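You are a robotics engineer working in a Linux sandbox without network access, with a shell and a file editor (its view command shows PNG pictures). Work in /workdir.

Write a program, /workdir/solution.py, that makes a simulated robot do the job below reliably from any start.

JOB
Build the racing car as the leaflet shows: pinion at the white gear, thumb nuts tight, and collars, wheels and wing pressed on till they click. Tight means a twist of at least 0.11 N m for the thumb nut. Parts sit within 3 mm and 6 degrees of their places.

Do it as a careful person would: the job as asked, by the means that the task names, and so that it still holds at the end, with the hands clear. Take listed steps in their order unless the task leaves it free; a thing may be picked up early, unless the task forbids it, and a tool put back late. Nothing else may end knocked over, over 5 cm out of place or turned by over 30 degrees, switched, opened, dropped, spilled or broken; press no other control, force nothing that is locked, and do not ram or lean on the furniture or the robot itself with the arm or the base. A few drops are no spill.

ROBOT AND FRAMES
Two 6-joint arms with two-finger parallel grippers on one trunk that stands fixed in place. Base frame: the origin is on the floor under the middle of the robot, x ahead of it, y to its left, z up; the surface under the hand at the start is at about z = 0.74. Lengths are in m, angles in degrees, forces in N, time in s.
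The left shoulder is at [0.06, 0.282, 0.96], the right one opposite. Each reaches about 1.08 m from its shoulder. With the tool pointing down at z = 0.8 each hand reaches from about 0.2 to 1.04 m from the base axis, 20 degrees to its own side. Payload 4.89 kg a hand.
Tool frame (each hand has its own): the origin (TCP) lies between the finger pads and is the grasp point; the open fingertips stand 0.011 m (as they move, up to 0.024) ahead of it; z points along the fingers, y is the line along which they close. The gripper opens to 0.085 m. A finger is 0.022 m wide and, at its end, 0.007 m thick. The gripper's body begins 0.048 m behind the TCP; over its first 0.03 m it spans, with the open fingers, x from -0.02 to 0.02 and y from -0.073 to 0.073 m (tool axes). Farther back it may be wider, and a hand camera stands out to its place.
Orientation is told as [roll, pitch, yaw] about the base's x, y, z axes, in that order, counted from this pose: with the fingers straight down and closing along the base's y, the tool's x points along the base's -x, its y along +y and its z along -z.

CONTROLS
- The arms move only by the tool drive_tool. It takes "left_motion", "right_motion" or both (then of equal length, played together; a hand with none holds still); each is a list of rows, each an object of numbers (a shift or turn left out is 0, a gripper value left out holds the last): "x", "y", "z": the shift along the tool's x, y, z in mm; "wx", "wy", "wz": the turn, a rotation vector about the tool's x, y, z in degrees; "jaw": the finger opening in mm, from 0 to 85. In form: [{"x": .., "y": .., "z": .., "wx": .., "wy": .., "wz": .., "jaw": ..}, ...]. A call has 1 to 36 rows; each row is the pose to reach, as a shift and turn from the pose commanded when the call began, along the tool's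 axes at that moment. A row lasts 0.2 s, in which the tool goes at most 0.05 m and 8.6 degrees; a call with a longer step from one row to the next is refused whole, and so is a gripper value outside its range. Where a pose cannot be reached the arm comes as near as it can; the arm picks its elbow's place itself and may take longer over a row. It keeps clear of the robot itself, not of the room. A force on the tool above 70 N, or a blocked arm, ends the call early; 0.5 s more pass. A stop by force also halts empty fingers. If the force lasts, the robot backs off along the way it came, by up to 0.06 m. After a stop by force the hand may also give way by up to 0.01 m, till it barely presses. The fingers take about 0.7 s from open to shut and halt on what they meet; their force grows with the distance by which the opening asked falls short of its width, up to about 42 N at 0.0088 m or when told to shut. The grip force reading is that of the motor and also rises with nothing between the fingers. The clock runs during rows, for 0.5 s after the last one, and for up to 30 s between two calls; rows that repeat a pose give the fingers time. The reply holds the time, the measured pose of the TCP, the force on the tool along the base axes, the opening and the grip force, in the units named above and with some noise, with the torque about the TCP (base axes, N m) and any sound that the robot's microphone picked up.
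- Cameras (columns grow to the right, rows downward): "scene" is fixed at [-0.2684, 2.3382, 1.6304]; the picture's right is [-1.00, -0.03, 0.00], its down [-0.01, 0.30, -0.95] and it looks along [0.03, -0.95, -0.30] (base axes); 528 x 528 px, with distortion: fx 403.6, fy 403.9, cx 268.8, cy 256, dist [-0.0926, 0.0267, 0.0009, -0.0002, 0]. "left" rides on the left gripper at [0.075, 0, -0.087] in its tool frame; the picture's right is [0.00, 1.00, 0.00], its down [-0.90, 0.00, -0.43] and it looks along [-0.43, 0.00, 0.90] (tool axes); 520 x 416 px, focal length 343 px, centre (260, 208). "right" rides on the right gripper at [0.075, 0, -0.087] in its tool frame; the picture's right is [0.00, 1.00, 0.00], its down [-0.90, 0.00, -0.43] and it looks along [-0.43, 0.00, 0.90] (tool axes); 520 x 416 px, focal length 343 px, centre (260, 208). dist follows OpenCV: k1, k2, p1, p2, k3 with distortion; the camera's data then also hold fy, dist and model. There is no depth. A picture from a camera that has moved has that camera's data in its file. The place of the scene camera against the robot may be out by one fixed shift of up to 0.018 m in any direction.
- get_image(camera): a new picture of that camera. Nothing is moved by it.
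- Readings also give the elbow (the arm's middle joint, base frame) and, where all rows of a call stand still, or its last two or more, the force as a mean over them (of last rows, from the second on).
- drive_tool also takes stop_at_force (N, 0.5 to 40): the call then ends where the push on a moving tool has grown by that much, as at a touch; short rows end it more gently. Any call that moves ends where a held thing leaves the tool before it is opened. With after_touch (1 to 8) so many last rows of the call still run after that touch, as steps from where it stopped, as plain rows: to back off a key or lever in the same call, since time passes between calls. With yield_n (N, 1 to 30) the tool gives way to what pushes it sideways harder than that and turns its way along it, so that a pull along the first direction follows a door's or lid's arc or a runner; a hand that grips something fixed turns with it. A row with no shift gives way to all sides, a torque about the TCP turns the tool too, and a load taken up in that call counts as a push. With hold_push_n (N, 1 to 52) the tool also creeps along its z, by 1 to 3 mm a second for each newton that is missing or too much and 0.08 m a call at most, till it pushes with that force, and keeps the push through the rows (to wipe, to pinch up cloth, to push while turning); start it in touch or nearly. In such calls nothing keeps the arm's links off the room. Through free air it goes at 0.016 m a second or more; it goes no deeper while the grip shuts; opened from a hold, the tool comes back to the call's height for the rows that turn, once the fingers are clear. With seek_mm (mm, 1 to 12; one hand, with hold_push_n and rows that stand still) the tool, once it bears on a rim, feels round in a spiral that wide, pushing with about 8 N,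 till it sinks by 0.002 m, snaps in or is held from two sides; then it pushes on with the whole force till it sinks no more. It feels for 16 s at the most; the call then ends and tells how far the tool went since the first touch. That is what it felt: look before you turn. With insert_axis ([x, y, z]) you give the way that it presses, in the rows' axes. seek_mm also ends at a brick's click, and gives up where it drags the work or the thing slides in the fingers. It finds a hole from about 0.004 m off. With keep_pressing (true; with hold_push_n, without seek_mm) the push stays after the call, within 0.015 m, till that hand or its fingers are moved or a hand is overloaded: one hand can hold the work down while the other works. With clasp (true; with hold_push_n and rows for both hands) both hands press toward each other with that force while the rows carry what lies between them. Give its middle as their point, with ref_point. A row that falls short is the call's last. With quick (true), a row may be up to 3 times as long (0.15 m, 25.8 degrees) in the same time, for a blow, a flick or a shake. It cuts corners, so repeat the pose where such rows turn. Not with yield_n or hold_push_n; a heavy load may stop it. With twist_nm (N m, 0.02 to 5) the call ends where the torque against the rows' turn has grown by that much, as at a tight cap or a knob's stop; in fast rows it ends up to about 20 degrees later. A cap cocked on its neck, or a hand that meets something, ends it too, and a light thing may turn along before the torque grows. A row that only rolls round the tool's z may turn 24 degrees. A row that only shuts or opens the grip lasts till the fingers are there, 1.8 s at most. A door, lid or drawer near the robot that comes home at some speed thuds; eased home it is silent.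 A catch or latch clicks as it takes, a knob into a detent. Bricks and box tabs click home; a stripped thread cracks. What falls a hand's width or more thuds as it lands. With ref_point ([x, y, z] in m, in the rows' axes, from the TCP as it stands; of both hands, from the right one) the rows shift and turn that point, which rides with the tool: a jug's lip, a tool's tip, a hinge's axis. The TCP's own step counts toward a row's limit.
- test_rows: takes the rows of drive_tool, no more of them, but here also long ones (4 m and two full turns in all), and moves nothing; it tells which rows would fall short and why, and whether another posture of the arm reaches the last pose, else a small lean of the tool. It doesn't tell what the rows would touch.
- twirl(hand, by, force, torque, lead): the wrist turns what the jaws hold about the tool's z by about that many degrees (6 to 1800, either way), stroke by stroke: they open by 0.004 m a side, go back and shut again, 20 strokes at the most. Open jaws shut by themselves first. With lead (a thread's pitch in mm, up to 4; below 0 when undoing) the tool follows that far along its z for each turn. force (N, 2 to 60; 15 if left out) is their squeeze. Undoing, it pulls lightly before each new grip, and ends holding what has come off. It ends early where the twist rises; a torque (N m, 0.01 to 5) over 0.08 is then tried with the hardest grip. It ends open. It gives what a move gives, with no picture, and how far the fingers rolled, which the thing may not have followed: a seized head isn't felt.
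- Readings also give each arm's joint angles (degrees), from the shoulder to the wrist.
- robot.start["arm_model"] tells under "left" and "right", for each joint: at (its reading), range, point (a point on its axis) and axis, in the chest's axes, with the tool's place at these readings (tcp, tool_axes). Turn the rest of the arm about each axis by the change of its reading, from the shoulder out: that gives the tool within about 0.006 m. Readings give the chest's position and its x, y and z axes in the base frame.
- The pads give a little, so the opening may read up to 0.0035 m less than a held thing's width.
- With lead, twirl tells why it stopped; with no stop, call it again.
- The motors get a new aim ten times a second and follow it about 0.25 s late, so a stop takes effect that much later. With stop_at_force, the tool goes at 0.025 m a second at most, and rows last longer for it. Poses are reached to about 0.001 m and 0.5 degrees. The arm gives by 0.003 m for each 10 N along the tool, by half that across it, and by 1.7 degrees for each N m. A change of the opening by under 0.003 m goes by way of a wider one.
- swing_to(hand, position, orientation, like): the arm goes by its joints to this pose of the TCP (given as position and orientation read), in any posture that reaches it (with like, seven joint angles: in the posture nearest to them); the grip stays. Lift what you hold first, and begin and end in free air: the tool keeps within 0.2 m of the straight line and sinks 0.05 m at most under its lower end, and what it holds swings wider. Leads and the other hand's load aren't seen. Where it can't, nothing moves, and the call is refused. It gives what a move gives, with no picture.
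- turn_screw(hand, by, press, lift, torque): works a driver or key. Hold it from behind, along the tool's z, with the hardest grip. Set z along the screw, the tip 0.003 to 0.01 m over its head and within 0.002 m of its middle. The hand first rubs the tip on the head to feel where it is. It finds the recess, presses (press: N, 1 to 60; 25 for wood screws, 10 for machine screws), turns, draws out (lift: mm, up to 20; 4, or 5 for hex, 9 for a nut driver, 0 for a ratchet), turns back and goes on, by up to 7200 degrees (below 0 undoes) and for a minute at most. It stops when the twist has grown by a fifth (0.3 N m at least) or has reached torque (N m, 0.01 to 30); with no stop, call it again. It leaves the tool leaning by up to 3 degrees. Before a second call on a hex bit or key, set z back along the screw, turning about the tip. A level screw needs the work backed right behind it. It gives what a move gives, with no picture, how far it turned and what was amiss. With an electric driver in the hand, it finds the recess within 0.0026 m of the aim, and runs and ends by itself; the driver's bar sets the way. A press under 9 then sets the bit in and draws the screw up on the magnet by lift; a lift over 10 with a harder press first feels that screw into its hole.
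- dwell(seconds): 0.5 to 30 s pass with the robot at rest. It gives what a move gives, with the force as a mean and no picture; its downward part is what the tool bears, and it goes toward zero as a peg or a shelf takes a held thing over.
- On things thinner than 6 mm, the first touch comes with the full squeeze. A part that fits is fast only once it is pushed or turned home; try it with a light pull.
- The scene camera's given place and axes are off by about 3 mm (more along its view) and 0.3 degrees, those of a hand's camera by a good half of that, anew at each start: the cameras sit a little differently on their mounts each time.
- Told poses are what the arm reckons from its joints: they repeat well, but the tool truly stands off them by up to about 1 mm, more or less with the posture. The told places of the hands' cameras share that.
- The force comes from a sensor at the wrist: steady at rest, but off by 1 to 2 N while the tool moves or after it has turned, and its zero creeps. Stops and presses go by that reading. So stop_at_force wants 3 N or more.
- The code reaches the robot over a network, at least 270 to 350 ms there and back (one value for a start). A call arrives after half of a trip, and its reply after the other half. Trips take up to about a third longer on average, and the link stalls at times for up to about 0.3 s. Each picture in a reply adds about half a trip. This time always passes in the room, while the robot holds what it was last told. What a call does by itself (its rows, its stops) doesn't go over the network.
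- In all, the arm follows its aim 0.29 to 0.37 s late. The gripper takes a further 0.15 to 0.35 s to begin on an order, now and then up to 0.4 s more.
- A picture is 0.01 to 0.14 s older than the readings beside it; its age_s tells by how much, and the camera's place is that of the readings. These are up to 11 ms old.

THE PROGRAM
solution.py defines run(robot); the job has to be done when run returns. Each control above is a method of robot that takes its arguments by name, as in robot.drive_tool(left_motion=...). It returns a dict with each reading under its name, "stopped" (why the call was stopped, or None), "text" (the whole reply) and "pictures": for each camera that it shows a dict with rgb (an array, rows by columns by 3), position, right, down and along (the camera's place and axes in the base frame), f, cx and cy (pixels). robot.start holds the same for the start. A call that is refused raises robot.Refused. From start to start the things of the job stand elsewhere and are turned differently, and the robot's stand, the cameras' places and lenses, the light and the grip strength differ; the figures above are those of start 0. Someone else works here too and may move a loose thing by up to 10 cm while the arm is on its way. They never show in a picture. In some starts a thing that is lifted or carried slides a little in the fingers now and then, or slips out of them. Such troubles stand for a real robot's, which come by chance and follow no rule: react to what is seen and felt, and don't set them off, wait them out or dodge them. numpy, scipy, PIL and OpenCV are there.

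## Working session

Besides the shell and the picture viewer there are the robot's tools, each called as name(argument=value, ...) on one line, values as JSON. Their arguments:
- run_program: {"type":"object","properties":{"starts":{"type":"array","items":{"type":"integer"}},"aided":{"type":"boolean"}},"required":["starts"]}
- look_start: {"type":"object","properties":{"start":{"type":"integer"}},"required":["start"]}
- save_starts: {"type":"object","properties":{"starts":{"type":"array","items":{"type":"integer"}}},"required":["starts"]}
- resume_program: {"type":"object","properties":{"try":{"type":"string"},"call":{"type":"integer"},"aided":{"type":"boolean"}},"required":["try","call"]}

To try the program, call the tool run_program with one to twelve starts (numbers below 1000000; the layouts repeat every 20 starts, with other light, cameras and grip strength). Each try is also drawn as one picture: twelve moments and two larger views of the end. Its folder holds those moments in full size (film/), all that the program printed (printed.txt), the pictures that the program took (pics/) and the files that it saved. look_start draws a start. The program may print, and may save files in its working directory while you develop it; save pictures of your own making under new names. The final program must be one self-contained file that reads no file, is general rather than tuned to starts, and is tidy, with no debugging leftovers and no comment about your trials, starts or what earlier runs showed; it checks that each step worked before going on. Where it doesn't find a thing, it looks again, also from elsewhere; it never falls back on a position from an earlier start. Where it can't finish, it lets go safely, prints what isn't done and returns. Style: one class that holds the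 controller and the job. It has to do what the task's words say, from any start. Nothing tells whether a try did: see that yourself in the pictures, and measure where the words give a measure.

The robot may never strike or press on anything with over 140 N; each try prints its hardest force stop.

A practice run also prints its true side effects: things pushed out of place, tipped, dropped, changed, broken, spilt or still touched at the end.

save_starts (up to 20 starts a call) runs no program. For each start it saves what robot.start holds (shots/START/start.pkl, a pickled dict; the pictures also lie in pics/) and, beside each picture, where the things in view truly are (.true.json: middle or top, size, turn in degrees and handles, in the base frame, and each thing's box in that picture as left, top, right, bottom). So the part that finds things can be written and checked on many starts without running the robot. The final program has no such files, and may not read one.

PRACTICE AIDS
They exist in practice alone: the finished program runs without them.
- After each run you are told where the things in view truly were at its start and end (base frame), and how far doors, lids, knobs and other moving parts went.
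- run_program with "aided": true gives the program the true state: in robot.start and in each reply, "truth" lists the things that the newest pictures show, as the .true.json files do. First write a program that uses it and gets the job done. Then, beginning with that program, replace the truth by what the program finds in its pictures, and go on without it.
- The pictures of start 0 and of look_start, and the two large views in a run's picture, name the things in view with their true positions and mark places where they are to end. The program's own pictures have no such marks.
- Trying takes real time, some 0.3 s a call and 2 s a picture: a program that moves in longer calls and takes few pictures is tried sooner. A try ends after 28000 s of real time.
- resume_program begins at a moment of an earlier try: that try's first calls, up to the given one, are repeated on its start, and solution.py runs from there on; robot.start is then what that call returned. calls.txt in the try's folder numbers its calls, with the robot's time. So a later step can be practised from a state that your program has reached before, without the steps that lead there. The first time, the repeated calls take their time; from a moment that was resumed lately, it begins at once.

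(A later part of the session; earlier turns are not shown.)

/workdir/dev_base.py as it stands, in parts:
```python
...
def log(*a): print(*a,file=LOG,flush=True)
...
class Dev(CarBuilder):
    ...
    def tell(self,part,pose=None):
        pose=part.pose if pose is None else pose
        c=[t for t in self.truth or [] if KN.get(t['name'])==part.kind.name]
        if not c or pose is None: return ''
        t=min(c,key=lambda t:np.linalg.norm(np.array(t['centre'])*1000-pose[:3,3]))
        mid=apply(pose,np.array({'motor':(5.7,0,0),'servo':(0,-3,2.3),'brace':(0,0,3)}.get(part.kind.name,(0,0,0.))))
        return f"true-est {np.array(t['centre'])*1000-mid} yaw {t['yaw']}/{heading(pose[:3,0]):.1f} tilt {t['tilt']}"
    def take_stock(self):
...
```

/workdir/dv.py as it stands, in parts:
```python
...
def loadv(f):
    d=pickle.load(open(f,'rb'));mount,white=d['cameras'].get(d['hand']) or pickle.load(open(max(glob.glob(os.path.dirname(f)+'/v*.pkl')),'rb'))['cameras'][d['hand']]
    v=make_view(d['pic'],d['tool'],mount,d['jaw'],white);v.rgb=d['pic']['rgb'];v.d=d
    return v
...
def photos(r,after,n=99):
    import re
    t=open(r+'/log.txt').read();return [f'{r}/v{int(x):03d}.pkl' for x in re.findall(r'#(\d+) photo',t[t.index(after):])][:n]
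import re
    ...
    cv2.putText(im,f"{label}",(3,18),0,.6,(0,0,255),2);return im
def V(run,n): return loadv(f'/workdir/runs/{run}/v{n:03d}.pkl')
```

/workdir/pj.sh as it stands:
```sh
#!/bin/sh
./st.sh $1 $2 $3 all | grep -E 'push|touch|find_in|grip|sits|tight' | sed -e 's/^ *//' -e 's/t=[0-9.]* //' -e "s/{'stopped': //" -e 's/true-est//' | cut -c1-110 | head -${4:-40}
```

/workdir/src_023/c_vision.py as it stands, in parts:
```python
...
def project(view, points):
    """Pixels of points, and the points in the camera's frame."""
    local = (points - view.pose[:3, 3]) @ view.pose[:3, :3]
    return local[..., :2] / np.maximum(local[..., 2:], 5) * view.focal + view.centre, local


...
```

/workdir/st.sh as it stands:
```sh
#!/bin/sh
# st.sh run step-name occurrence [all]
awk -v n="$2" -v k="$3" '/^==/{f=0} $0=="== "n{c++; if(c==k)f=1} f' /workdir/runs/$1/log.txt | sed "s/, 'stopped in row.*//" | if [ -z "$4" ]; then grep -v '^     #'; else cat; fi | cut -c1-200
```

run_program(starts=[188,189,190,191,192,193], aided=true)

```text
start 188: the program ran to its end; ended at 650 s after 210 calls; force stops 0; side effects: none; picture: runs/025_start188/film.png
truly, at the start (base frame, m): electric motor middle [0.729, 0.317, 0.758], turned -70.0 degrees; steering servo middle [0.919, 0.303, 0.755], turned 165.0 degrees; radio receiver middle [0.743, 0.112, 0.747], turned 27.0 degrees; speed controller middle [1.005, -0.326, 0.75], turned 0.0 degrees; flat battery middle [0.511, -0.196, 0.749], turned -50.0 degrees; battery brace middle [0.774, -0.348, 0.746], turned -179.0 degrees; foam bumper middle [0.647, 0.102, 0.748], turned -4.0 degrees; rear wing middle [0.835, 0.187, 0.753], turned -64.0 degrees; thumb nut middle [0.865, -0.204, 0.745], turned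 -123.0 degrees; post collar middle [0.625, 0.261, 0.744], turned -46.0 degrees; narrow foam wheel middle [0.546, 0.069, 0.765], turned 146.0 degrees; wide foam wheel middle [0.799, 0.084, 0.765], turned -177.0 degrees; thumb nut middle [0.91, -0.403, 0.745], turned 47.0 degrees; post collar middle [0.593, -0.226, 0.744], turned -148.0 degrees; narrow foam wheel middle [0.623, -0.151, 0.765], turned -20.0 degrees; wide foam wheel middle [0.848, -0.15, 0.765], turned 5.0 degrees
truly, at the end (base frame, m): electric motor middle [0.806, -0.045, 0.787], turned -91.0 degrees; steering servo middle [0.919, 0.303, 0.755], turned 165.0 degrees; flat battery middle [0.59, -0.101, 0.779], turned -130.0 degrees; battery brace middle [0.774, -0.348, 0.746], turned -179.0 degrees; foam bumper middle [0.647, 0.102, 0.748], turned -4.0 degrees; rear wing middle [0.835, 0.187, 0.753], turned -64.0 degrees; narrow foam wheel middle [0.546, 0.069, 0.765], turned 146.0 degrees; wide foam wheel middle [0.799, 0.084, 0.765], turned -177.0 degrees; post collar middle [0.593, -0.226, 0.744], turned -148.0 degrees; narrow foam wheel middle [0.623, -0.151, 0.765], turned -20.0 degrees; chock middle [0.799, 0.084, 0.744], turned -87.0 degrees; racing car chassis middle [0.726, -0.04, 0.792], turned -90.0 degrees; chock middle [0.74, 0.165, 0.744], turned -90.0 degrees; racing car leaflet middle [1.003, -0.06, 0.873], turned -90.0 degrees; chock middle [0.623, -0.151, 0.744], turned -110.0 degrees; bump stop middle [0.7, -0.498, 0.746], turned -90.0 degrees
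tumbled battery  tilt 90
battery FAILED gone search relay3 pick-failed search4 gone search gone search relay pick-failed relay pick-failed

start 189: the program ran to its end; ended at 435 s after 163 calls; force stops 0; side effects: none; picture: runs/025_start189/film.png
truly, at the start (base frame, m): electric motor middle [0.462, 0.072, 0.758], turned 78.0 degrees; steering servo middle [0.686, 0.016, 0.755], turned -8.0 degrees; radio receiver middle [0.601, 0.183, 0.747], turned -164.0 degrees; speed controller middle [0.607, -0.351, 0.75], turned 178.0 degrees; flat battery middle [0.384, -0.155, 0.749], turned 128.0 degrees; battery brace middle [0.529, -0.471, 0.746], turned -21.0 degrees; foam bumper middle [0.589, 0.281, 0.748], turned -89.0 degrees; rear wing middle [0.744, 0.185, 0.753], turned -4.0 degrees; thumb nut middle [0.733, -0.307, 0.745], turned -170.0 degrees; narrow foam wheel middle [0.548, 0.067, 0.765], turned -179.0 degrees; wide foam wheel middle [0.702, 0.087, 0.765], turned -167.0 degrees; thumb nut middle [0.683, -0.27, 0.745], turned 51.0 degrees; narrow foam wheel middle [0.519, -0.235, 0.765], turned 22.0 degrees; wide foam wheel middle [0.672, -0.329, 0.765], turned 36.0 degrees; chock middle [0.64, 0.115, 0.744], turned -90.0 degrees; chock middle [0.702, 0.087, 0.744], turned -77.0 degrees
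truly, at the end (base frame, m): electric motor middle [0.706, -0.094, 0.787], turned -90.0 degrees; steering servo middle [0.686, 0.016, 0.755], turned -8.0 degrees; flat battery middle [0.481, -0.213, 0.749], turned -55.0 degrees; foam bumper middle [0.589, 0.281, 0.748], turned -89.0 degrees; rear wing middle [0.744, 0.185, 0.753], turned -4.0 degrees; thumb nut middle [0.733, -0.307, 0.745], turned -170.0 degrees; narrow foam wheel middle [0.548, 0.067, 0.765], turned -179.0 degrees; wide foam wheel middle [0.702, 0.087, 0.765], turned -167.0 degrees; thumb nut middle [0.683, -0.27, 0.745], turned 51.0 degrees; narrow foam wheel middle [0.55, -0.19, 0.765], turned 34.0 degrees; wide foam wheel middle [0.672, -0.329, 0.765], turned 36.0 degrees; racing car leaflet middle [0.897, -0.096, 0.873], turned -88.0 degrees; racing car chassis middle [0.626, -0.09, 0.792], turned -90.0 degrees; chock middle [0.672, -0.329, 0.744], turned -54.0 degrees; chock middle [0.55, -0.19, 0.744], turned -56.0 degrees; chock middle [0.702, 0.087, 0.744], turned -77.0 degrees
tumbled battery tilt 180
battery FAILED relay pick-failed relay pick-failed relay pick-failed relay pick-failed relay pick-failed relay pick-failed gone search gone search relay pick-failed relay pick-failed relay pick-failed gone

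start 190: the program ran to its end; ended at 624 s after 192 calls; force stops 0; side effects: none; picture: runs/025_start190/film.png
truly, at the start (base frame, m): electric motor middle [0.607, 0.329, 0.758], turned -77.0 degrees; steering servo middle [0.449, 0.106, 0.755], turned 167.0 degrees; speed controller middle [0.354, -0.198, 0.75], turned 143.0 degrees; flat battery middle [0.816, -0.418, 0.749], turned 101.0 degrees; battery brace middle [0.65, -0.402, 0.746], turned 54.0 degrees; foam bumper middle [0.751, 0.293, 0.748], turned 156.0 degrees; rear wing middle [0.722, 0.175, 0.753], turned -100.0 degrees; thumb nut middle [0.567, -0.221, 0.745], turned 58.0 degrees; narrow foam wheel middle [0.599, 0.071, 0.765], turned 157.0 degrees; wide foam wheel middle [0.678, 0.067, 0.765], turned 159.0 degrees; thumb nut middle [0.753, -0.224, 0.745], turned -87.0 degrees; post collar middle [0.503, -0.348, 0.744], turned 66.0 degrees; narrow foam wheel middle [0.512, -0.203, 0.765], turned -4.0 degrees; wide foam wheel middle [0.584, -0.165, 0.765], turned -21.0 degrees; chock middle [0.512, -0.203, 0.744], turned -94.0 degrees; chock middle [0.584, -0.165, 0.744], turned -111.0 degrees
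truly, at the end (base frame, m): electric motor middle [0.706, -0.045, 0.787], turned -90.0 degrees; steering servo middle [0.449, 0.106, 0.755], turned 167.0 degrees; speed controller middle [0.354, -0.198, 0.75], turned 143.0 degrees; flat battery middle [0.738, -0.173, 0.763], turned 179.0 degrees; battery brace middle [0.65, -0.402, 0.746], turned 54.0 degrees; foam bumper middle [0.751, 0.293, 0.748], turned 156.0 degrees; rear wing middle [0.722, 0.175, 0.753], turned -100.0 degrees; thumb nut middle [0.567, -0.221, 0.745], turned 58.0 degrees; narrow foam wheel middle [0.599, 0.071, 0.765], turned 157.0 degrees; wide foam wheel middle [0.678, 0.067, 0.765], turned 159.0 degrees; thumb nut middle [0.753, -0.224, 0.745], turned -87.0 degrees; narrow foam wheel middle [0.512, -0.203, 0.765], turned -4.0 degrees; wide foam wheel middle [0.584, -0.165, 0.765], turned -21.0 degrees; racing car chassis middle [0.626, -0.04, 0.792], turned -90.0 degrees; chock middle [0.584, -0.165, 0.744], turned -111.0 degrees; racing car leaflet middle [0.9, -0.04, 0.873], turned -89.0 degrees
tumbled battery  tilt 90
battery FAILED gone search gone search gone search gone search gone search gone search gone search gone search gone search gone search gone search gone

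start 191: the program ran to its end; ended at 914 s after 329 calls; force stops 0; side effects: none; picture: runs/025_start191/film.png
truly, at the start (base frame, m): electric motor middle [0.716, 0.09, 0.758], turned -163.0 degrees; steering servo middle [0.732, 0.254, 0.755], turned -75.0 degrees; radio receiver middle [0.873, 0.272, 0.747], turned 28.0 degrees; speed controller middle [0.593, -0.154, 0.75], turned 8.0 degrees; flat battery middle [0.769, -0.138, 0.749], turned -110.0 degrees; battery brace middle [0.694, -0.386, 0.746], turned -24.0 degrees; foam bumper middle [0.607, 0.232, 0.748], turned -110.0 degrees; rear wing middle [0.8, 0.278, 0.753], turned 105.0 degrees; thumb nut middle [0.664, -0.298, 0.745], turned -25.0 degrees; post collar middle [0.668, 0.326, 0.744], turned -67.0 degrees; narrow foam wheel middle [0.624, 0.109, 0.765], turned 166.0 degrees; wide foam wheel middle [0.753, 0.169, 0.765], turned 179.0 degrees; thumb nut middle [0.848, -0.349, 0.745], turned -151.0 degrees; post collar middle [0.506, -0.219, 0.744], turned 163.0 degrees; narrow foam wheel middle [0.576, -0.257, 0.765], turned -10.0 degrees; wide foam wheel middle [0.676, -0.192, 0.765], turned -4.0 degrees
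truly, at the end (base frame, m): electric motor middle [0.756, -0.045, 0.787], turned -91.0 degrees; steering servo middle [0.732, 0.254, 0.755], turned -75.0 degrees; radio receiver middle [0.873, 0.272, 0.747], turned 28.0 degrees; speed controller middle [0.593, -0.154, 0.75], turned 8.0 degrees; flat battery middle [0.702, -0.04, 0.777], turned -90.0 degrees; battery brace middle [0.701, -0.04, 0.792], turned -90.0 degrees; foam bumper middle [0.554, -0.04, 0.776], turned 90.0 degrees; rear wing middle [0.8, 0.278, 0.753], turned 105.0 degrees; thumb nut middle [0.664, -0.298, 0.745], turned -25.0 degrees; narrow foam wheel middle [0.624, 0.109, 0.765], turned 166.0 degrees; wide foam wheel middle [0.753, 0.169, 0.765], turned 179.0 degrees; post collar middle [0.576, -0.042, 0.775], turned 3.0 degrees; narrow foam wheel middle [0.576, -0.257, 0.765], turned -10.0 degrees; wide foam wheel middle [0.676, -0.192, 0.765], turned -4.0 degrees; racing car chassis middle [0.676, -0.04, 0.792], turned -90.0 degrees; chock middle [0.676, -0.192, 0.744], turned -94.0 degrees
tumbled battery 2 tilt 0
tumbled brace  tilt 90
brace ok relay search
tumbled bumper 8 tilt 0
bumper ok gone search
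collar FAILED relay pick-failed relay2 pick-failed relay pick-failed DROP jam search gone search6

start 192: the program ran to its end; ended at 612 s after 209 calls; force stops 0; side effects: none; picture: runs/025_start192/film.png
truly, at the start (base frame, m): electric motor middle [0.68, 0.148, 0.758], turned -78.0 degrees; steering servo middle [0.857, 0.371, 0.755], turned 97.0 degrees; radio receiver middle [0.79, 0.3, 0.747], turned -13.0 degrees; speed controller middle [0.636, -0.253, 0.75], turned 72.0 degrees; flat battery middle [0.563, -0.025, 0.749], turned -91.0 degrees; battery brace middle [0.739, -0.162, 0.746], turned 92.0 degrees; foam bumper middle [0.506, 0.225, 0.748], turned 148.0 degrees; rear wing middle [0.863, 0.269, 0.753], turned -94.0 degrees; thumb nut middle [0.796, -0.199, 0.745], turned 38.0 degrees; post collar middle [0.612, 0.243, 0.744], turned -158.0 degrees; narrow foam wheel middle [0.67, 0.266, 0.765], turned -179.0 degrees; wide foam wheel middle [0.769, 0.122, 0.765], turned 148.0 degrees; thumb nut middle [0.877, -0.332, 0.745], turned -6.0 degrees; post collar middle [0.673, -0.393, 0.744], turned -15.0 degrees; narrow foam wheel middle [0.647, -0.102, 0.765], turned 13.0 degrees; wide foam wheel middle [0.828, -0.143, 0.765], turned 20.0 degrees
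truly, at the end (base frame, m): electric motor middle [0.806, 0.005, 0.787], turned -91.0 degrees; steering servo middle [0.857, 0.371, 0.755], turned 97.0 degrees; radio receiver middle [0.79, 0.3, 0.747], turned -13.0 degrees; flat battery middle [0.53, -0.014, 0.763], turned 132.0 degrees; battery brace middle [0.739, -0.162, 0.746], turned 92.0 degrees; foam bumper middle [0.506, 0.225, 0.748], turned 148.0 degrees; rear wing middle [0.863, 0.269, 0.753], turned -94.0 degrees; narrow foam wheel middle [0.67, 0.266, 0.765], turned -179.0 degrees; wide foam wheel middle [0.769, 0.122, 0.765], turned 148.0 degrees; thumb nut middle [0.877, -0.332, 0.745], turned -6.0 degrees; post collar middle [0.673, -0.393, 0.744], turned -15.0 degrees; narrow foam wheel middle [0.647, -0.102, 0.765], turned 13.0 degrees; wide foam wheel middle [0.828, -0.143, 0.765], turned 20.0 degrees; chock middle [0.647, -0.102, 0.744], turned -77.0 degrees; racing car chassis middle [0.726, 0.01, 0.792], turned -90.0 degrees; chock middle [0.74, 0.215, 0.744], turned -90.0 degrees
tumbled battery  tilt 90
battery FAILED gone search gone search gone search gone search gone search gone search gone search gone search gone search gone search gone search gone

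start 193: the program ran to its end; ended at 953 s after 376 calls; force stops 0; side effects: none; picture: runs/025_start193/film.png
truly, at the start (base frame, m): electric motor middle [0.414, 0.272, 0.758], turned -92.0 degrees; steering servo middle [0.605, 0.202, 0.755], turned -94.0 degrees; speed controller middle [0.589, -0.057, 0.75], turned 106.0 degrees; flat battery middle [0.462, -0.237, 0.749], turned -156.0 degrees; battery brace middle [0.744, -0.02, 0.746], turned -89.0 degrees; foam bumper middle [0.626, 0.37, 0.748], turned -87.0 degrees; rear wing middle [0.768, 0.277, 0.753], turned -92.0 degrees; thumb nut middle [0.769, -0.239, 0.745], turned -54.0 degrees; post collar middle [0.531, 0.32, 0.744], turned 63.0 degrees; narrow foam wheel middle [0.523, 0.266, 0.765], turned 141.0 degrees; wide foam wheel middle [0.719, 0.176, 0.765], turned 175.0 degrees; thumb nut middle [0.801, -0.186, 0.745], turned 85.0 degrees; post collar middle [0.649, -0.245, 0.744], turned -92.0 degrees; narrow foam wheel middle [0.521, -0.076, 0.765], turned -31.0 degrees; wide foam wheel middle [0.658, -0.145, 0.765], turned 10.0 degrees; chock middle [0.521, -0.076, 0.744], turned -121.0 degrees
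truly, at the end (base frame, m): 
tumbled battery tilt 180
tumbled brace tilt 180
brace ok relay search
tumbled bumper 1 tilt 0
collar FAILED relay2 pick-failed search regrip relay pick-failed relay pick-failed regrip relay DROP pick-failed gone search regrip
```

```bash
cd /workdir; for s in 188 189 190; do echo "#### $s"; ./st.sh 025_start$s battery 1 all | grep -v 'find_in_hand\|find_askew' | grep -v "^     #.*[0-9] $\|photo" | sed 's/^ *//; s/true-est//; s/  */ /g' | cut -c1-150 | head -$([ $s = 190 ] && echo 10 || echo 36); done
```

```text
#### 188
== battery
refine False [0. 0. 0. 0. 0. 0.] 0.00 [22. -0.9 6.3] yaw -130.0/-130.1 tilt 90
!! gone
!! search
found [ 204.8 181.1 -18.9 0. 0. -118.6] [-315.9 143.5 30. ] yaw -130.0/151.4 tilt 90
refine True [ -6.6 -23.1 -0. 0. 0. 118.9] 0.45 [-332.7 126.4 30. ] yaw -130.0/-89.7 tilt 90
refine True [-22. 3.3 -0. 0. 0. -0.3] 0.55 [-335.9 104.4 30. ] yaw -130.0/-90.0 tilt 90
refine True [ 0.4 -0.2 -0. -0. 0. -101.2] 0.67 [ 0.6 -0.4 -0.1] yaw -123.0/-101.2 tilt 0
grip right cost 6.2 w 17 slant 0 relay True cam [-1. 0. -0.] [ 0. 0. 21.8]
!! relay
#84 t=247.3 drive r 16 [4] p=[185.9 -9.3 -1.2] F=[-0.4 -0.2 0.5] w=17.8 {'stopped': 'touch row 10'
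refine True [ 5.6 -22.1 0. 0. -0. -179.7] 0.41 [-313.8 110. 30. ] yaw -130.0/90.3 tilt 90
refine True [-0. 0.9 0. 0. 0. 0.2] 0.83 [ 0.5 -0.8 0.1] yaw 5.0/-85.0 tilt 90
grip right cost 5.8 w 44 slant 0 relay True cam [-1. 0. -0.] [ 0. 0. 14.2]
!! relay
#99 t=283.7 drive r 16 [4] p=[110. 15.6 8.8] F=[-0.2 0.1 0.7] w=43.7 {'stopped': 'touch row 10'
refine True [-14.7 -18. 0. -0. 0. 179.4] 0.46 [-331.9 124.6 30. ] yaw -130.0/-90.3 tilt 90
refine True [ 0.3 3.4 0. -0. -0. 0.3] 0.54 [-335.3 124.9 30. ] yaw -130.0/-90.0 tilt 90
grip right cost 25.5 w 47 slant 60 relay True cam [ 0.5 -0. 0.9] [21.5 -0. 59. ]
!! relay
#111 t=315.4 drive r 2 p=[252.8 191.8 -5.4] F=[-0.1 0.4 -0.2] w=61.1 {'right hand out of reach, approached as far as the arm can': "row 1 (row 1: the 
!! pick-failed
refine True [ 10.6 0.1 0. 0. -0. -180. ] 0.42 [-335.4 135.5 30. ] yaw -130.0/90.1 tilt 90
refine True [ 16.2 -1.4 -0. 0. -0. -179.9] 0.34 [-336.8 119.3 30. ] yaw -130.0/-89.8 tilt 90
!! search
found [135.6 190.4 -21.2 115.3 0.7 -0.2] [-325.2 74.3 32.3] yaw -130.0/-89.7 tilt 90
refine True [ 0.2 -11.4 -24.1 -0. 0.5 -0.2] 0.55 [-351.9 74.4 32.3] yaw -130.0/-89.1 tilt 90
!! search
found [ 73.7 192.2 -4.3 90. 0.2 0.2] [-327.1 12.4 15.4] yaw -130.0/-89.7 tilt 90
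refine True [26. 0. 0.3 0. -0.2 -0. ] 0.41 [-326.9 38.4 15.4] yaw -130.0/-90.0 tilt 90
!! search
found [-133.7 192.6 -4.3 90. 0.5 0.5] [-327.7 -195. 15.4] yaw -130.0/-89.5 tilt 90
refine True [-9.5 0. -0.5 -0. -0.8 0. ] 0.52 [-328. -204.4 15.4] yaw -130.0/-90.2 tilt 90
!! search
found [-95.4 176.4 1.2 124.7 1.3 -0.6] [-311.5 -156.7 9.9] yaw -130.0/-89.4 tilt 90
refine False [0. 0. 0. 0. 0. 0.] 0.00 [-311.5 -156.7 9.9] yaw -130.0/-89.4 tilt 90
#### 189
== battery
refine True [ 0.8 0. -1.9 0. 0.3 0. ] 0.46 [-325.3 -32.2 -14.6] yaw -55.0/-87.3 tilt 180
grip right cost 18.8 w 18 slant 25 relay True cam [ 1. -0. 0.] [-0. 0. 37.4]
!! relay
!! pick-failed
refine True [12.4 -0. 0.4 0. -0.1 0. ] 0.50 [-325.4 -19.8 -14.6] yaw -55.0/-87.4 tilt 180
grip right cost 18.7 w 18 slant 25 relay True cam [ 1. -0. 0.] [-0. 0. 37.4]
!! relay
!! pick-failed
refine True [ 0.3 0. -0.1 0. 0.1 -0. ] 0.51 [-325.5 -19.5 -14.6] yaw -55.0/-87.4 tilt 180
grip right cost 20.2 w 18 slant 26 relay True cam [1. 0.1 0. ] [-0. 0. 37.4]
!! relay
!! pick-failed
refine True [-9.8 -0. -0.3 0. -0. 0. ] 0.49 [-325.3 -29.2 -14.6] yaw -55.0/-87.4 tilt 180
grip right cost 22.5 w 18 slant 29 relay True cam [1. 0.3 0. ] [-0. 0. 37.4]
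!! relay
!! pick-failed
refine True [-25.9 -0. -1.1 -0. 0.2 -0. ] 0.48 [-325.3 -55.1 -14.6] yaw -55.0/-87.2 tilt 180
grip right cost 19.9 w 18 slant 25 relay True cam [ 1. -0. 0.] [-0. 0. 37.4]
!! relay
!! pick-failed
refine True [22.8 0. -1.2 0. 0.2 -0. ] 0.48 [-327.6 -32.5 -14.6] yaw -55.0/-87.0 tilt 180
grip right cost 21.7 w 18 slant 26 relay True cam [1. 0.1 0. ] [ 0. -0. 29.4]
!! relay
#103 t=266.8 drive r 10 [8] p=[ 87.1 169.2 28. ] F=[-1.5 0.1 -0.3] w=24.0 {'stopped': 'touch row 10'
!! pick-failed
refine False [0. 0. 0. 0. 0. 0.] 0.00 [-327.6 -32.5 -14.6] yaw -55.0/-87.0 tilt 180
!! gone
!! search
found [-22.8 179.9 -4.1 90. 2.4 2.4] [-323.5 -146.1 -14.6] yaw -55.0/-87.0 tilt 180
refine False [0. 0. 0. 0. 0. 0.] 0.00 [-323.5 -146.1 -14.6] yaw -55.0/-87.0 tilt 180
!! gone
!! search
found [-35.5 178.8 -4.1 90. 3.2 3.2] [-322.4 -158.8 -14.6] yaw -55.0/-86.0 tilt 180
refine True [ 0.2 0. -0.3 -0. -0.8 -0. ] 0.47 [-322.7 -158.6 -14.6] yaw -55.0/-86.8 tilt 180
grip right cost 17.1 w 18 slant 25 relay True cam [ 1. -0. 0.] [-0. 0. 37.4]
#### 190
== battery
refine False [0. 0. 0. 0. 0. 0.] 0.00 [0. 0.4 1.2] yaw 179.0/-1.4 tilt 90
!! gone
!! search
found [132.7 113.2 -5.7 68.9 -70.5 -70.2] [-0.7 0.5 1.3] yaw 179.0/178.6 tilt 90
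refine False [0. 0. 0. 0. 0. 0.] 0.00 [-0.7 0.5 1.3] yaw 179.0/178.6 tilt 90
!! gone
!! search
found [133.7 112.9 -3.8 69.9 68.3 68.3] [-0.3 1.4 -0.6] yaw 179.0/-1.4 tilt 90
refine False [0. 0. 0. 0. 0. 0.] 0.00 [-0.3 1.4 -0.6] yaw 179.0/-1.4 tilt 90
```

View /workdir/runs/025_start188/film.png

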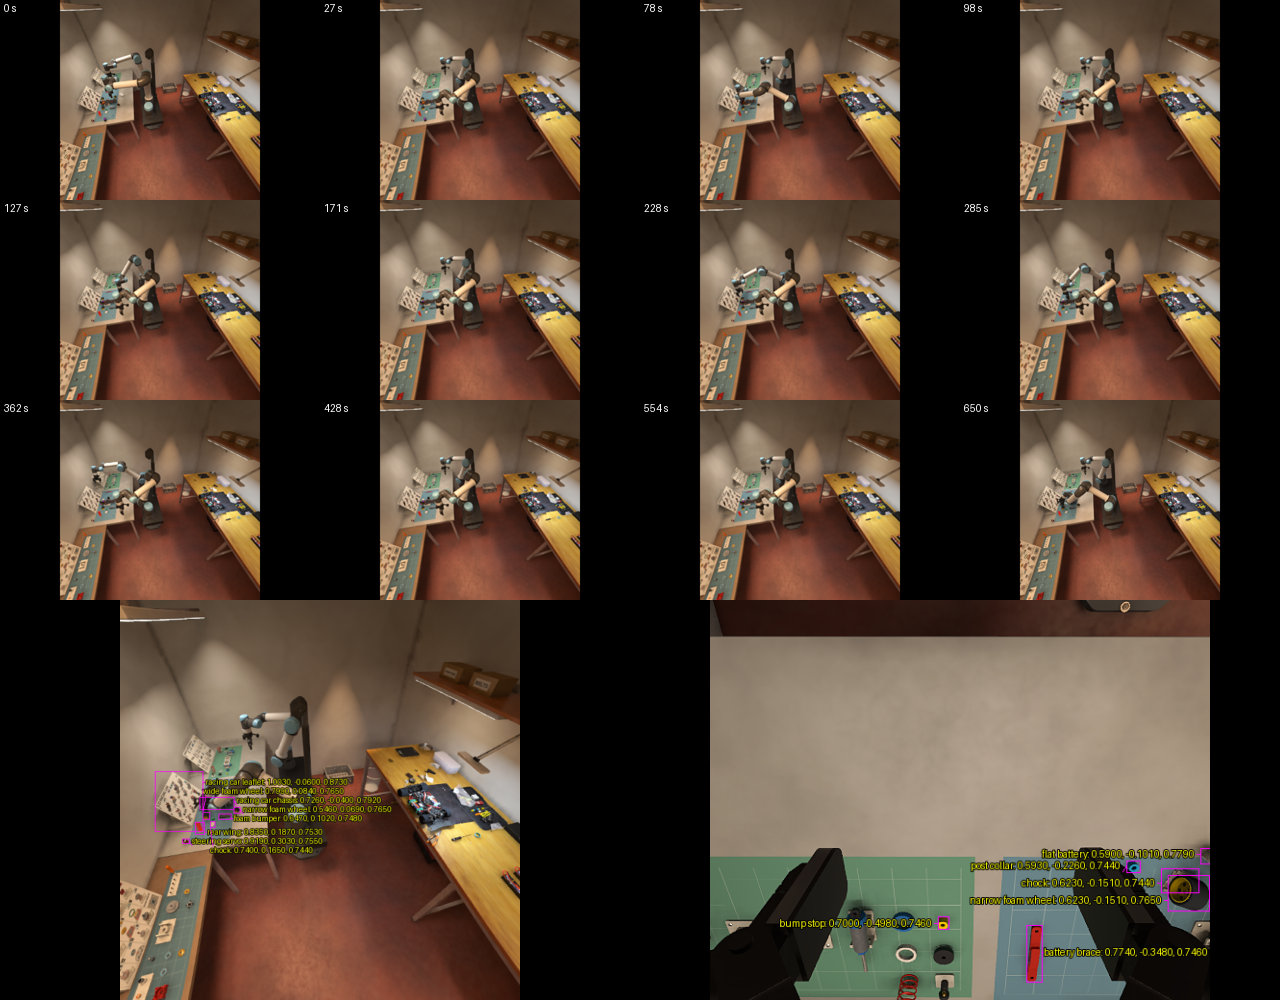

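```bash
cd /workdir && cat > t26.py <<'EOF'
from dv import *
ims=[]
for run in ('025_start188','025_start189','025_start190','025_start192','025_start193'):
    t=open(f'runs/{run}/log.txt').read();t=t[t.index('== tumble battery'):]
    ns=[int(x) for x in re.findall(r'#(\d+) photo',t[t.index('grip '):])][:4]
    for n in ns[::2]:
        v=loadv(f'runs/{run}/v{n:03d}.pkl');c=[x for x in v.d['truth'] if x['name']=='flat battery']
        if not c: continue
        uv=project(v,np.array(c[0]['centre'])*1000)[0]
        ims.append(cv2.resize(cv2.getRectSubPix(v.rgb[:,:,::-1].copy(),(200,200),tuple(map(float,uv))),(260,260)))
t=open('runs/025_start189/log.txt').read();t=t[t.index('== battery'):]
for n in [int(x) for x in re.findall(r'#(\d+) photo',t)][0:9:8]:
    v=loadv(f'runs/025_start189/v{n:03d}.pkl');ims.append(cv2.resize(v.rgb[:,52:468,::-1],(260,260)))
while len(ims)%4: ims.append(0*ims[0])
cv2.imwrite('o.png',np.vstack([np.hstack(ims[i:i+4]) for i in range(0,len(ims),4)]))
EOF
python t26.py; git -C /workdir status 2>/dev/null | head -1; grep -n LEAFLETS -A1 src_021/b_models.py
```

```text
53:LEAFLETS = make_shape(*[prism([(168, -28), (325, 244), (355, 244), (390, -28)], 0, ends, WHITE)
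54-                        for ends in ((-236, 236), (490, 700))], spacing=12.0)
```

View /workdir/o.png

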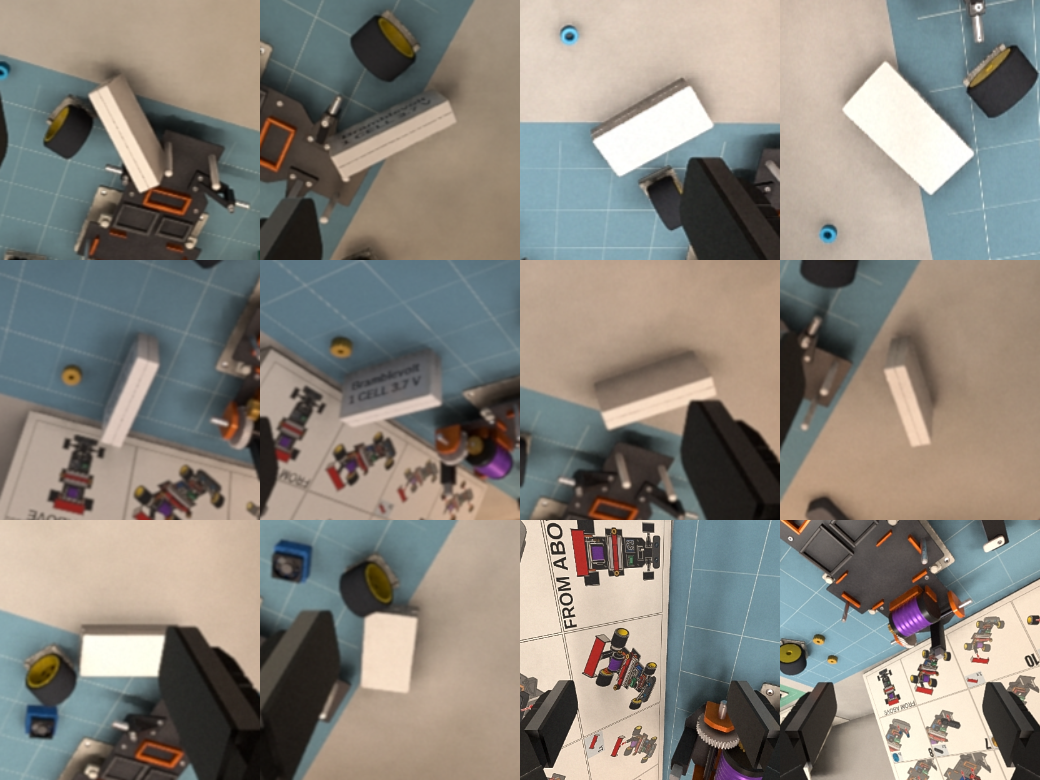

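```bash
cd /workdir && for r in runs/01[2-8]_* runs/02[13]_*; do [ -f $r/log.txt ] && awk -v r=$(basename $r) '/^==/{s=$2} /!! DROP/{printf "%s:%s ", r, s}' $r/log.txt; done; echo; for s in 191 193; do echo "#### $s"; ./st.sh 025_start$s collar 1 all | grep -v 'find_in_hand\|find_askew' | grep -v "^     #.*[0-9] $\|photo" | sed 's/^ *//; s/true-est//; s/  */ /g' | cut -c1-140 | head -48; done
```

```text
012_start15:nut 012_start6:controller 014_start123:receiver 014_start128:controller 014_start131:controller 014_start131:battery 015_start123:controller 015_start125:servo 015_start128:motor 015_start128:brace 018_start142:collar 018_start146:controller 018_start154:wing 018_start156:servo 018_start156:narrow 021_start154:controller 021_start175:brace 023_start174:controller 
#### 191
== collar
refine True [ 0.5 -0.2 0. 0. 0. -28.6] 0.55 [ 0. 0.3 -0.2] yaw 163.0/28.6 tilt 0
grip right cost 27.9 w 14 slant 30 relay True cam [0. 0.9 0.5] [ 0. 0. 26.1]
!! relay
!! pick-failed
refine True [ 6.8 8.7 -0. -0. -0. -171.9] 0.58 [-0.1 0.7 -0.2] yaw 121.0/-159.5 tilt 0
grip right cost 28.0 w 14 slant 30 relay True cam [0. 0.9 0.5] [ 0. 0. 26.1]
!! relay
#189 t=482.9 drive r 15 [4] p=[ 106.6 -160.6 -6.6] F=[ 0.6 0.3 -0.1] w=13.6 {'stopped': 'touch row 6 '
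refine True [ 0.3 -0. 1.1 0. 9.2 -0. ] 0.61 [ 0.3 -0.1 0.1] yaw 10.0/-170.8 tilt 90
grip left cost 20.4 w 14 slant 33 relay True cam [-0.5 0. 0.9] [ 0. 0. 26.1]
!! relay
#198 t=506.1 drive l 11 [8] p=[ 70.9 -168.8 2. ] F=[-0.1 -0.3 0.2] w=28.5 {'stopped': 'touch row 11'
!! pick-failed
refine True [ 1.4 -0. -2.9 0. 1.3 -0. ] 0.64 [0.2 0. 0.1] yaw 11.0/-169.5 tilt 90
grip left cost 26.6 w 14 slant 33 relay True cam [-0.5 0. 0.9] [ 0. 0. 26.1]
!! relay
#207 t=524.7 drive l 11 [8] p=[ 73.8 -169.3 1.9] F=[ 0.3 -0.6 0.9] w=27.5 {'stopped': 'touch row 11'
!! pick-failed
refine True [-2.7 -0. -4.1 0. 21.6 -0. ] 0.62 [-0.2 -0.4 0.1] yaw 33.0/-147.8 tilt 90
refine True [ -0.2 0. -0.4 -1. -0. -180. ] 0.58 [-0.6 -0.2 0.1] yaw 33.0/32.8 tilt 90
grip right cost 16.8 w 14 slant 52 relay False cam [-0. -0.8 -0.6] [-0. 0. 26.1]
push at [-0.7 -0.3 -0.3] [-0.1 -0.8 9.8] yaw -97.0/-90.2 tilt 179
#226 t=570.7 drive r 24 [3] p=[ 21. -137.7 60.4] F=[2.2 0.2 1.6] w=13.6 {'stopped': 'touch row 10'
pushed True off [-0.7 0.8 -2.5]
push at [-0.9 0.8 -0.4] [-0.1 0.2 -0.4] yaw -97.0/-90.2 tilt 178
!! DROP
#234 t=585.5 drive r 23 [3] p=[ 21. -137.5 65.3] F=[-0.3 -0.1 0.1] w=0.0 {'stopped': 'stopped in row 1 (right hand): the held thing left the
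pushed False off [ 0. -0.2 24.4]
!! jam
!! search
found [ 0.9 -99.7 9.5 -16.7 -42.8 -101.2] [ 0.3 -0.3 -2.7] yaw 3.0/156.8 tilt 90
refine False [0. 0. 0. 0. 0. 0.] 0.17 [ 0.3 -0.3 -2.7] yaw 3.0/156.8 tilt 90
!! gone
!! search
found [ 3.9 -99.5 7.7 -81. 26.1 -114.3] [ 0.1 2.7 -0.9] yaw 3.0/162.4 tilt 90
refine True [-0.2 -0.4 -0.3 -1.3 1.1 -0.6] 0.40 [-0.3 2.4 -0.9] yaw 3.0/160.6 tilt 90
!! search
found [ 1.6 -99.4 6.5 77.8 -64.2 -87.8] [0.1 0.4 0.3] yaw 3.0/172.9 tilt 90
refine True [-0.8 -0.3 -0.2 -0.5 1.5 0.1] 0.49 [-0.8 0.7 0.3] yaw 3.0/174.4 tilt 90
!! search
found [ 1. -100.4 7.7 -31.7 -69.3 42.6] [ 1. -0.2 -0.8] yaw 3.0/-12.8 tilt 90
refine True [-0.8 -0.6 0.2 -0.8 0.9 -0.3] 0.47 [ 2. -0.4 -0.8] yaw 3.0/-14.0 tilt 90
!! search
found [ 2.6 -99.5 6.9 -85. 4.7 10.9] [ 0.1 1.4 -0.1] yaw 3.0/-85.6 tilt 90
refine True [ 0. -0. -0.1 -113.7 10.7 119.9] 0.51 [ 0.2 1.5 -0.1] yaw 3.0/-179.7 tilt 90
!! search
found [ 1.7 -100.7 6.4 -87.5 47.9 -92.8] [1.3 0.5 0.4] yaw 3.0/179.2 tilt 90
#### 193
== collar
refine True [ -0.2 -0.6 0. -0. -0. -27.8] 0.61 [ 1.1 -0.8 -0.2] yaw 63.0/27.8 tilt 0
grip left cost 28.1 w 14 slant 30 relay True cam [0. 0.9 0.5] [ 0. 0. 26.1]
!! relay
#186 t=503.3 drive l 15 [4] p=[-212.5 63.9 -6.1] F=[-0.8 -0.7 0. ] w=13.6 {'stopped': 'touch row 6 '
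refine True [-2.2 -0. 0.9 0. -2.2 0. ] 0.52 [-0.8 0.9 0.1] yaw 178.0/-2.2 tilt 90
grip left cost 18.9 w 14 slant 30 relay True cam [-0. -0.5 0.9] [ 0. -0. 24.9]
!! relay
#199 t=534.0 drive l 16 [4] p=[-262.2 -36. -6.2] F=[0. 0.3 0.1] w=12.4 {'stopped': 'touch row 4 '
refine True [ 0.1 -0.1 -0. 0. -0. 123.7] 0.66 [-0.1 0.1 -0.2] yaw -163.0/123.7 tilt 180
grip left cost 3.6 w 14 slant 0 relay False cam [-0.5 -0.9 -0. ] [ 0. 0. 21.9]
!! pick-failed
!! search
found [-239.1 -36.5 -23.2 0. -0. 90.1] [-0.5 -0.2 -0.2] yaw -172.0/-0.0 tilt 180
refine True [ -0.3 -0.2 -0. 0. 0. 179.7] 0.65 [-0.2 0. -0.2] yaw -172.0/179.7 tilt 180
grip left cost 3.7 w 14 slant 0 relay False cam [-0.5 -0.9 -0. ] [ 0. 0. 21.9]
push at [-0.5 0. -0.1] [-0.1 -0.8 9.6] yaw 98.0/-90.0 tilt 180
pushed True off [ 0. -0. -2.6]
push at [ 0.1 0.9 -0.1] [ 0.1 0. -0.2] yaw 98.0/-90.0 tilt 180
#239 t=620.3 drive l 23 [3] p=[ 21.5 -120.9 62.3] F=[-0.9 0.2 0.6] w=14.0 {'stopped': 'touch row 9 '
pushed True off [-0.6 -0.4 -2.6]
!! regrip
#247 t=641.4 drive l 16 [4] p=[-189.9 64.5 -0.9] F=[ 0.3 -0.4 1.1] w=13.6 {'stopped': 'touch row 9 '
refine True [ -0.2 -0.2 0. 0. 0. -85.2] 0.63 
grip left cost 28.8 w 14 slant 30 relay True cam [0. 0.9 0.5] [ 0. 0. 26.1]
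!! relay
!! pick-failed
refine True [10.9 -1.8 0. -0. 0. 48.7] 0.55 [ 0.3 0.2 -0.2] yaw 9.0/-98.4 tilt 180
refine True [-0.1 -0.1 0. 0. -0. 22. ] 0.59 [ 0.2 0.1 -0.2] yaw 9.0/-120.4 tilt 180
grip left cost 28.6 w 14 slant 30 relay True cam [0. 0.9 0.5] [ 0. 0. 26.1]
!! relay
#271 t=695.4 drive l 16 [4] p=[-262.9 -10.7 -5.8] F=[-0.2 0.1 0.9] w=13.6 {'stopped': 'touch row 7 '
refine True [ -0.1 -0. -1.2 1. 0. -180. ] 0.46 [ 0.1 -0.2 0.1] yaw 180.0/179.4 tilt 90
grip left cost 15.4 w 14 slant 52 relay False cam [-0. -0.8 -0.6] [-0. 0. 26.1]
!! pick-failed
refine True [ -1.4 0. -2.2 -5. -0. 179.9] 0.50 [-0.4 -0.4 0.1] yaw -177.0/2.6 tilt 90
grip left cost 16.4 w 14 slant 45 relay False cam [-0.4 -0.6 -0.7] [-0. 0. 26.1]
push at [-0.5 0.3 -0.1] [-3.1 0.6 12.2] yaw -67.0/-90.0 tilt 7
pushed True off [ 0.3 0.3 -2.5]
push at [ 0. 1.1 -0.2] [-10. 5. 1.7] yaw -67.0/-90.0 tilt 12
pushed True off [ 0.2 0. -1.8]
!! regrip
#308 t=782.2 drive l 6 [8] p=[-145.5 -118.9 4.9] F=[ 0.2 -0.1 0.4] w=13.6 {'stopped': 'touch row 6 '
refine True [ 2.7 12.3 0. 0. -0. 77.2] 0.64 [ 0.7 0.2 -0.2] yaw -106.0/147.8 tilt 0
grip left cost 27.6 w 14 slant 30 relay True cam [0. 0.9 0.5] [ 0. 0. 26.1]
!! relay
#321 t=813.9 drive l 16 [4] p=[-161.8 -210.7 -5.8] F=[0.7 0.4 0.5] w=13.6 {'stopped': 'touch row 7 '
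refine True [ 0.8 -0. -1.2 0. 0.6 -0. ] 0.60 [-0.8 -0.2 0.1] yaw 1.0/0.6 tilt 90
```

```bash
cd /workdir && for s in 191 193; do echo "#### $s"; ./st.sh 025_start$s collar 1 all | grep -B7 'pick-failed' | sed 's/^ *//; s/true-est//; s/  */ /g; s/drive //; s/t=[0-9.]* //' | grep -v '\[10\]\|^#[0-9]* . 3 p' | cut -c1-130; done;  ./st.sh 025_start193 collar 1 all | sed -n '/#29[0-9]/p;/#30[0-6]/p' | sed 's/^ *//; s/true-est//; s/  */ /g; s/drive //; s/t=[0-9.]* //' | cut -c1-130; grep find_in_hand runs/025_start193/log.txt | tail -6
```

```text
#### 191
#173 r 2 p=[ 179.1 -215.6 54.3] F=[-0.7 1.7 0.1] w=28.5 
#175 r 10 [8] p=[ 178.6 -182.5 -0.7] F=[-0.1 -0.3 0.2] w=28.5 
#176 r 2 p=[ 177.8 -182.6 -1.2] F=[ 0.3 -0.3 -0.1] w=0.0 
#177 r 2 p=[ 177.8 -182.6 -1.2] F=[-0.2 0.1 -0.6] w=28.0 
!! pick-failed
--
#196 l 2 p=[ 38.6 -180.7 54.6] F=[0.4 1.1 1.8] w=28.5 
#197 l 4 p=[ 50.5 -182.4 38.9] F=[0.9 1. 2. ] w=28.5 
#198 l 11 [8] p=[ 70.9 -168.8 2. ] F=[-0.1 -0.3 0.2] w=28.5 {'stopped': 'touch row 11'
#199 l 2 p=[ 70.2 -169.3 4.7] F=[-1.5 2.4 5.6] w=0.0 
#200 l 2 p=[ 70.1 -169.4 4.8] F=[-0.5 0.3 -0.3] w=28.0 
!! pick-failed
--
#205 l 2 p=[ 41.2 -188.3 55. ] F=[0.2 0. 0.1] w=27.5 
#207 l 11 [8] p=[ 73.8 -169.3 1.9] F=[ 0.3 -0.6 0.9] w=27.5 {'stopped': 'touch row 11'
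#208 l 2 p=[ 73.6 -169.1 4. ] F=[-0.5 0.7 4.2] w=0.0 
#209 l 2 p=[ 73.5 -169.2 4. ] F=[0. 0.4 0.1] w=28.0 
!! pick-failed
#### 193
#207 l 11 [8] p=[-239.4 -35.7 -1.5] F=[-0.2 0.1 0.1] w=28.0 
#208 l 2 p=[-239.4 -35.7 -1.4] F=[0.5 0.4 0. ] w=14.0 
#209 l 6 [14] p=[-239.6 -35.5 20.9] F=[-0.6 -0.7 -0.6] w=0.0 
#210 l 2 p=[-239.6 -35.6 20.8] F=[-0.3 -0.5 -0.4] w=18.8 
!! pick-failed
--
#253 l 2 p=[-222.9 31.3 56.6] F=[ 0.1 1.3 -0.9] w=28.0 
#255 l 10 [8] p=[-200.2 56.4 -0.3] F=[ 0. 0.1 -0.8] w=28.0 
#256 l 2 p=[-200.4 56.4 -0.5] F=[ 0.1 0.2 -0.1] w=0.0 
#257 l 2 p=[-200.2 56.4 -0.3] F=[ 0.6 -0.4 0.1] w=28.0 
!! pick-failed
--
#277 l 2 p=[-168.5 -10.3 36.2] F=[-3.4 -0.4 -2.3] w=28.0 
#279 l 11 [8] p=[-219. -10.8 -2.1] F=[-0.7 -1.6 6.8] w=28.0 
#280 l 2 p=[-218.9 -10.3 -1.5] F=[-0.1 -1.6 9.3] w=4.0 
#281 l 2 p=[-219. -10.3 -1.3] F=[-0.3 0.5 0. ] w=28.0 
!! pick-failed
--
#329 l 11 [8] p=[-119.2 -209.3 -4.3] F=[ 0.2 0.3 -0.2] w=27.6 {'stopped': 'touch row 11'
!! DROP
#330 l 2 p=[-119.1 -209.4 -4.2] F=[-0.2 0.5 0.1] w=0.0 {'stopped': 'stopped in row 2 (left hand): the held thing left the tool; th
#331 l 2 p=[-119.1 -209.3 -4.2] F=[-0.1 -0.3 -0.2] w=28.0 
!! pick-failed
#290 l 6 [14] p=[-225.1 -8.2 20.2] F=[-0.7 0.1 -0.6] w=13.6 
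#291 l 21 p=[ 11.7 -139.4 78.7] F=[-2.1 2.7 -0.9] w=13.6 
#292 photo left
#293 l 5 [8] p=[ 6.2 -148.8 65.8] F=[ 0.1 0.6 -1.1] w=13.6 
#294 l 2 [8] p=[ 6. -148.8 61.2] F=[ 0.6 -0.1 0.1] w=13.6 
#295 l 24 [3] p=[ 5.3 -149.8 37.4] F=[-0.4 0.6 2. ] w=13.6 
#296 l 4 [12] p=[ 5.2 -149.1 35.9] F=[-1.9 -1.3 2.4] w=13.6 
#297 l 3 [12] p=[ 5.9 -149.6 33.9] F=[0.4 0.6 2.6] w=13.6 
#298 l 2 [12] p=[ 6. -148.8 33.9] F=[-1.6 -0.7 2.2] w=13.6 
#299 l 8 [20] p=[ 5.6 -147.9 66.4] F=[0. 0.1 0.4] w=13.6 
#300 photo left
#301 l 3 [8] p=[ 6.3 -149. 60.4] F=[-0.2 -0.7 -0.1] w=13.6 
#302 l 23 [3] p=[ 6.3 -148.4 37. ] F=[ 0.3 -0.1 2.7] w=13.6 
#303 l 3 [12] p=[ 6.3 -148.6 35.1] F=[-0.5 0. 2. ] w=13.6 
#304 l 2 [12] p=[ 6.2 -148.5 34.7] F=[-1.6 -0.6 2.4] w=13.6 
#305 l 3 [12] p=[ 6.4 -148.3 34.4] F=[-2.5 0.1 3.2] w=13.6 
#306 l 8 [20] p=[ 5.7 -147.4 65.3] F=[-0.4 0.1 -0.5] w=13.6 
   find_in_hand [-0.1 -0.1  0. ] [ 0.   0.2 -0. ] 0.27
   find_in_hand [-0.1 -0.1 -0. ] [ 0.   0.1 -0. ] 0.26
   find_in_hand [-4.9  0.   9.1] [-0.   9.1 -0. ] 0.27
   find_in_hand [-0.1  0.  -0. ] [ 0.   0.1 -0. ] 0.25
   find_in_hand [ 0.4 -0.2 -0. ] [-0.   0.1 -0. ] 0.48
   find_in_hand [ 0.1  0.  -0. ] [-0.  -0.1 -0. ] 0.50
```

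```bash
cd /workdir && grep -H 'FAILED' runs/022_*/printed.txt | cut -c1-200; echo; grep -h '^controller\|^servo\|^receiver\|^motor' runs/022_*/printed.txt | sort | cut -c1-120
```

```text
runs/022_start161/printed.txt:servo FAILED thrown search-failed
runs/022_start161/printed.txt:brace FAILED thrown search jam14 regrip3 jam14 regrip jam14 regrip jam14 regrip
runs/022_start161/printed.txt:nut FAILED thrown search relay not-tight search relay pick-failed search relay not-tight search relay
runs/022_start162/printed.txt:collar FAILED thrown search jam search-failed
runs/022_start162/printed.txt:narrow FAILED thrown search jam regrip jam2 regrip thrown search3
runs/022_start162/printed.txt:wide FAILED thrown search6
runs/022_start162/printed.txt:wing FAILED thrown search relay jam14 regrip jam14 regrip jam14 regrip jam14 regrip jam14 regrip
runs/022_start166/printed.txt:brace FAILED thrown search6
runs/022_start166/printed.txt:bumper FAILED thrown search6
runs/022_start166/printed.txt:collar FAILED thrown search jam14 regrip jam14 regrip thrown search jam14 regrip jam14 regrip jam14 regrip
runs/022_start167/printed.txt:nut FAILED search relay2 pick-failed relay pick-failed search-failed
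runs/022_start167/printed.txt:collar FAILED thrown search regrip jam regrip jam6 regrip jam14 regrip jam14 regrip jam14 regrip
runs/022_start171/printed.txt:receiver FAILED thrown search relay3 gone search relay2
runs/022_start171/printed.txt:bumper FAILED thrown search relay pick-failed relay search3
runs/022_start172/printed.txt:receiver FAILED thrown search relay4 search relay
runs/022_start172/printed.txt:nut FAILED thrown search not-tight jam13 regrip not-tight4 regrip not-tight8 regrip not-tight jam not-tight jam3 not-tight jam not-tight4 jam2 regrip not-tight3 jam not-t
runs/022_start179/printed.txt:receiver FAILED thrown search relay search4
runs/022_start179/printed.txt:servo FAILED thrown search relay6
runs/022_start179/printed.txt:brace FAILED thrown search6

controller ok relay2 thrown search relay2 DROP search
controller ok thrown search
controller ok thrown search
controller ok thrown search
controller ok thrown search
controller ok thrown search
controller ok thrown search
controller ok thrown search gone search
motor ok gone search thrown search
motor ok pick-failed gone search thrown search
motor ok thrown search
motor ok thrown search
motor ok thrown search
motor ok thrown search
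motor ok thrown search
motor ok thrown search
receiver FAILED thrown search relay search4
receiver FAILED thrown search relay3 gone search relay2
receiver FAILED thrown search relay4 search relay
receiver ok thrown search
receiver ok thrown search
receiver ok thrown search regrip
receiver ok thrown search relay
receiver ok thrown search relay regrip
servo FAILED thrown search relay6
servo FAILED thrown search-failed
servo ok gone search thrown search relay
servo ok thrown search
servo ok thrown search
servo ok thrown search
servo ok thrown search
servo ok thrown search relay2
```

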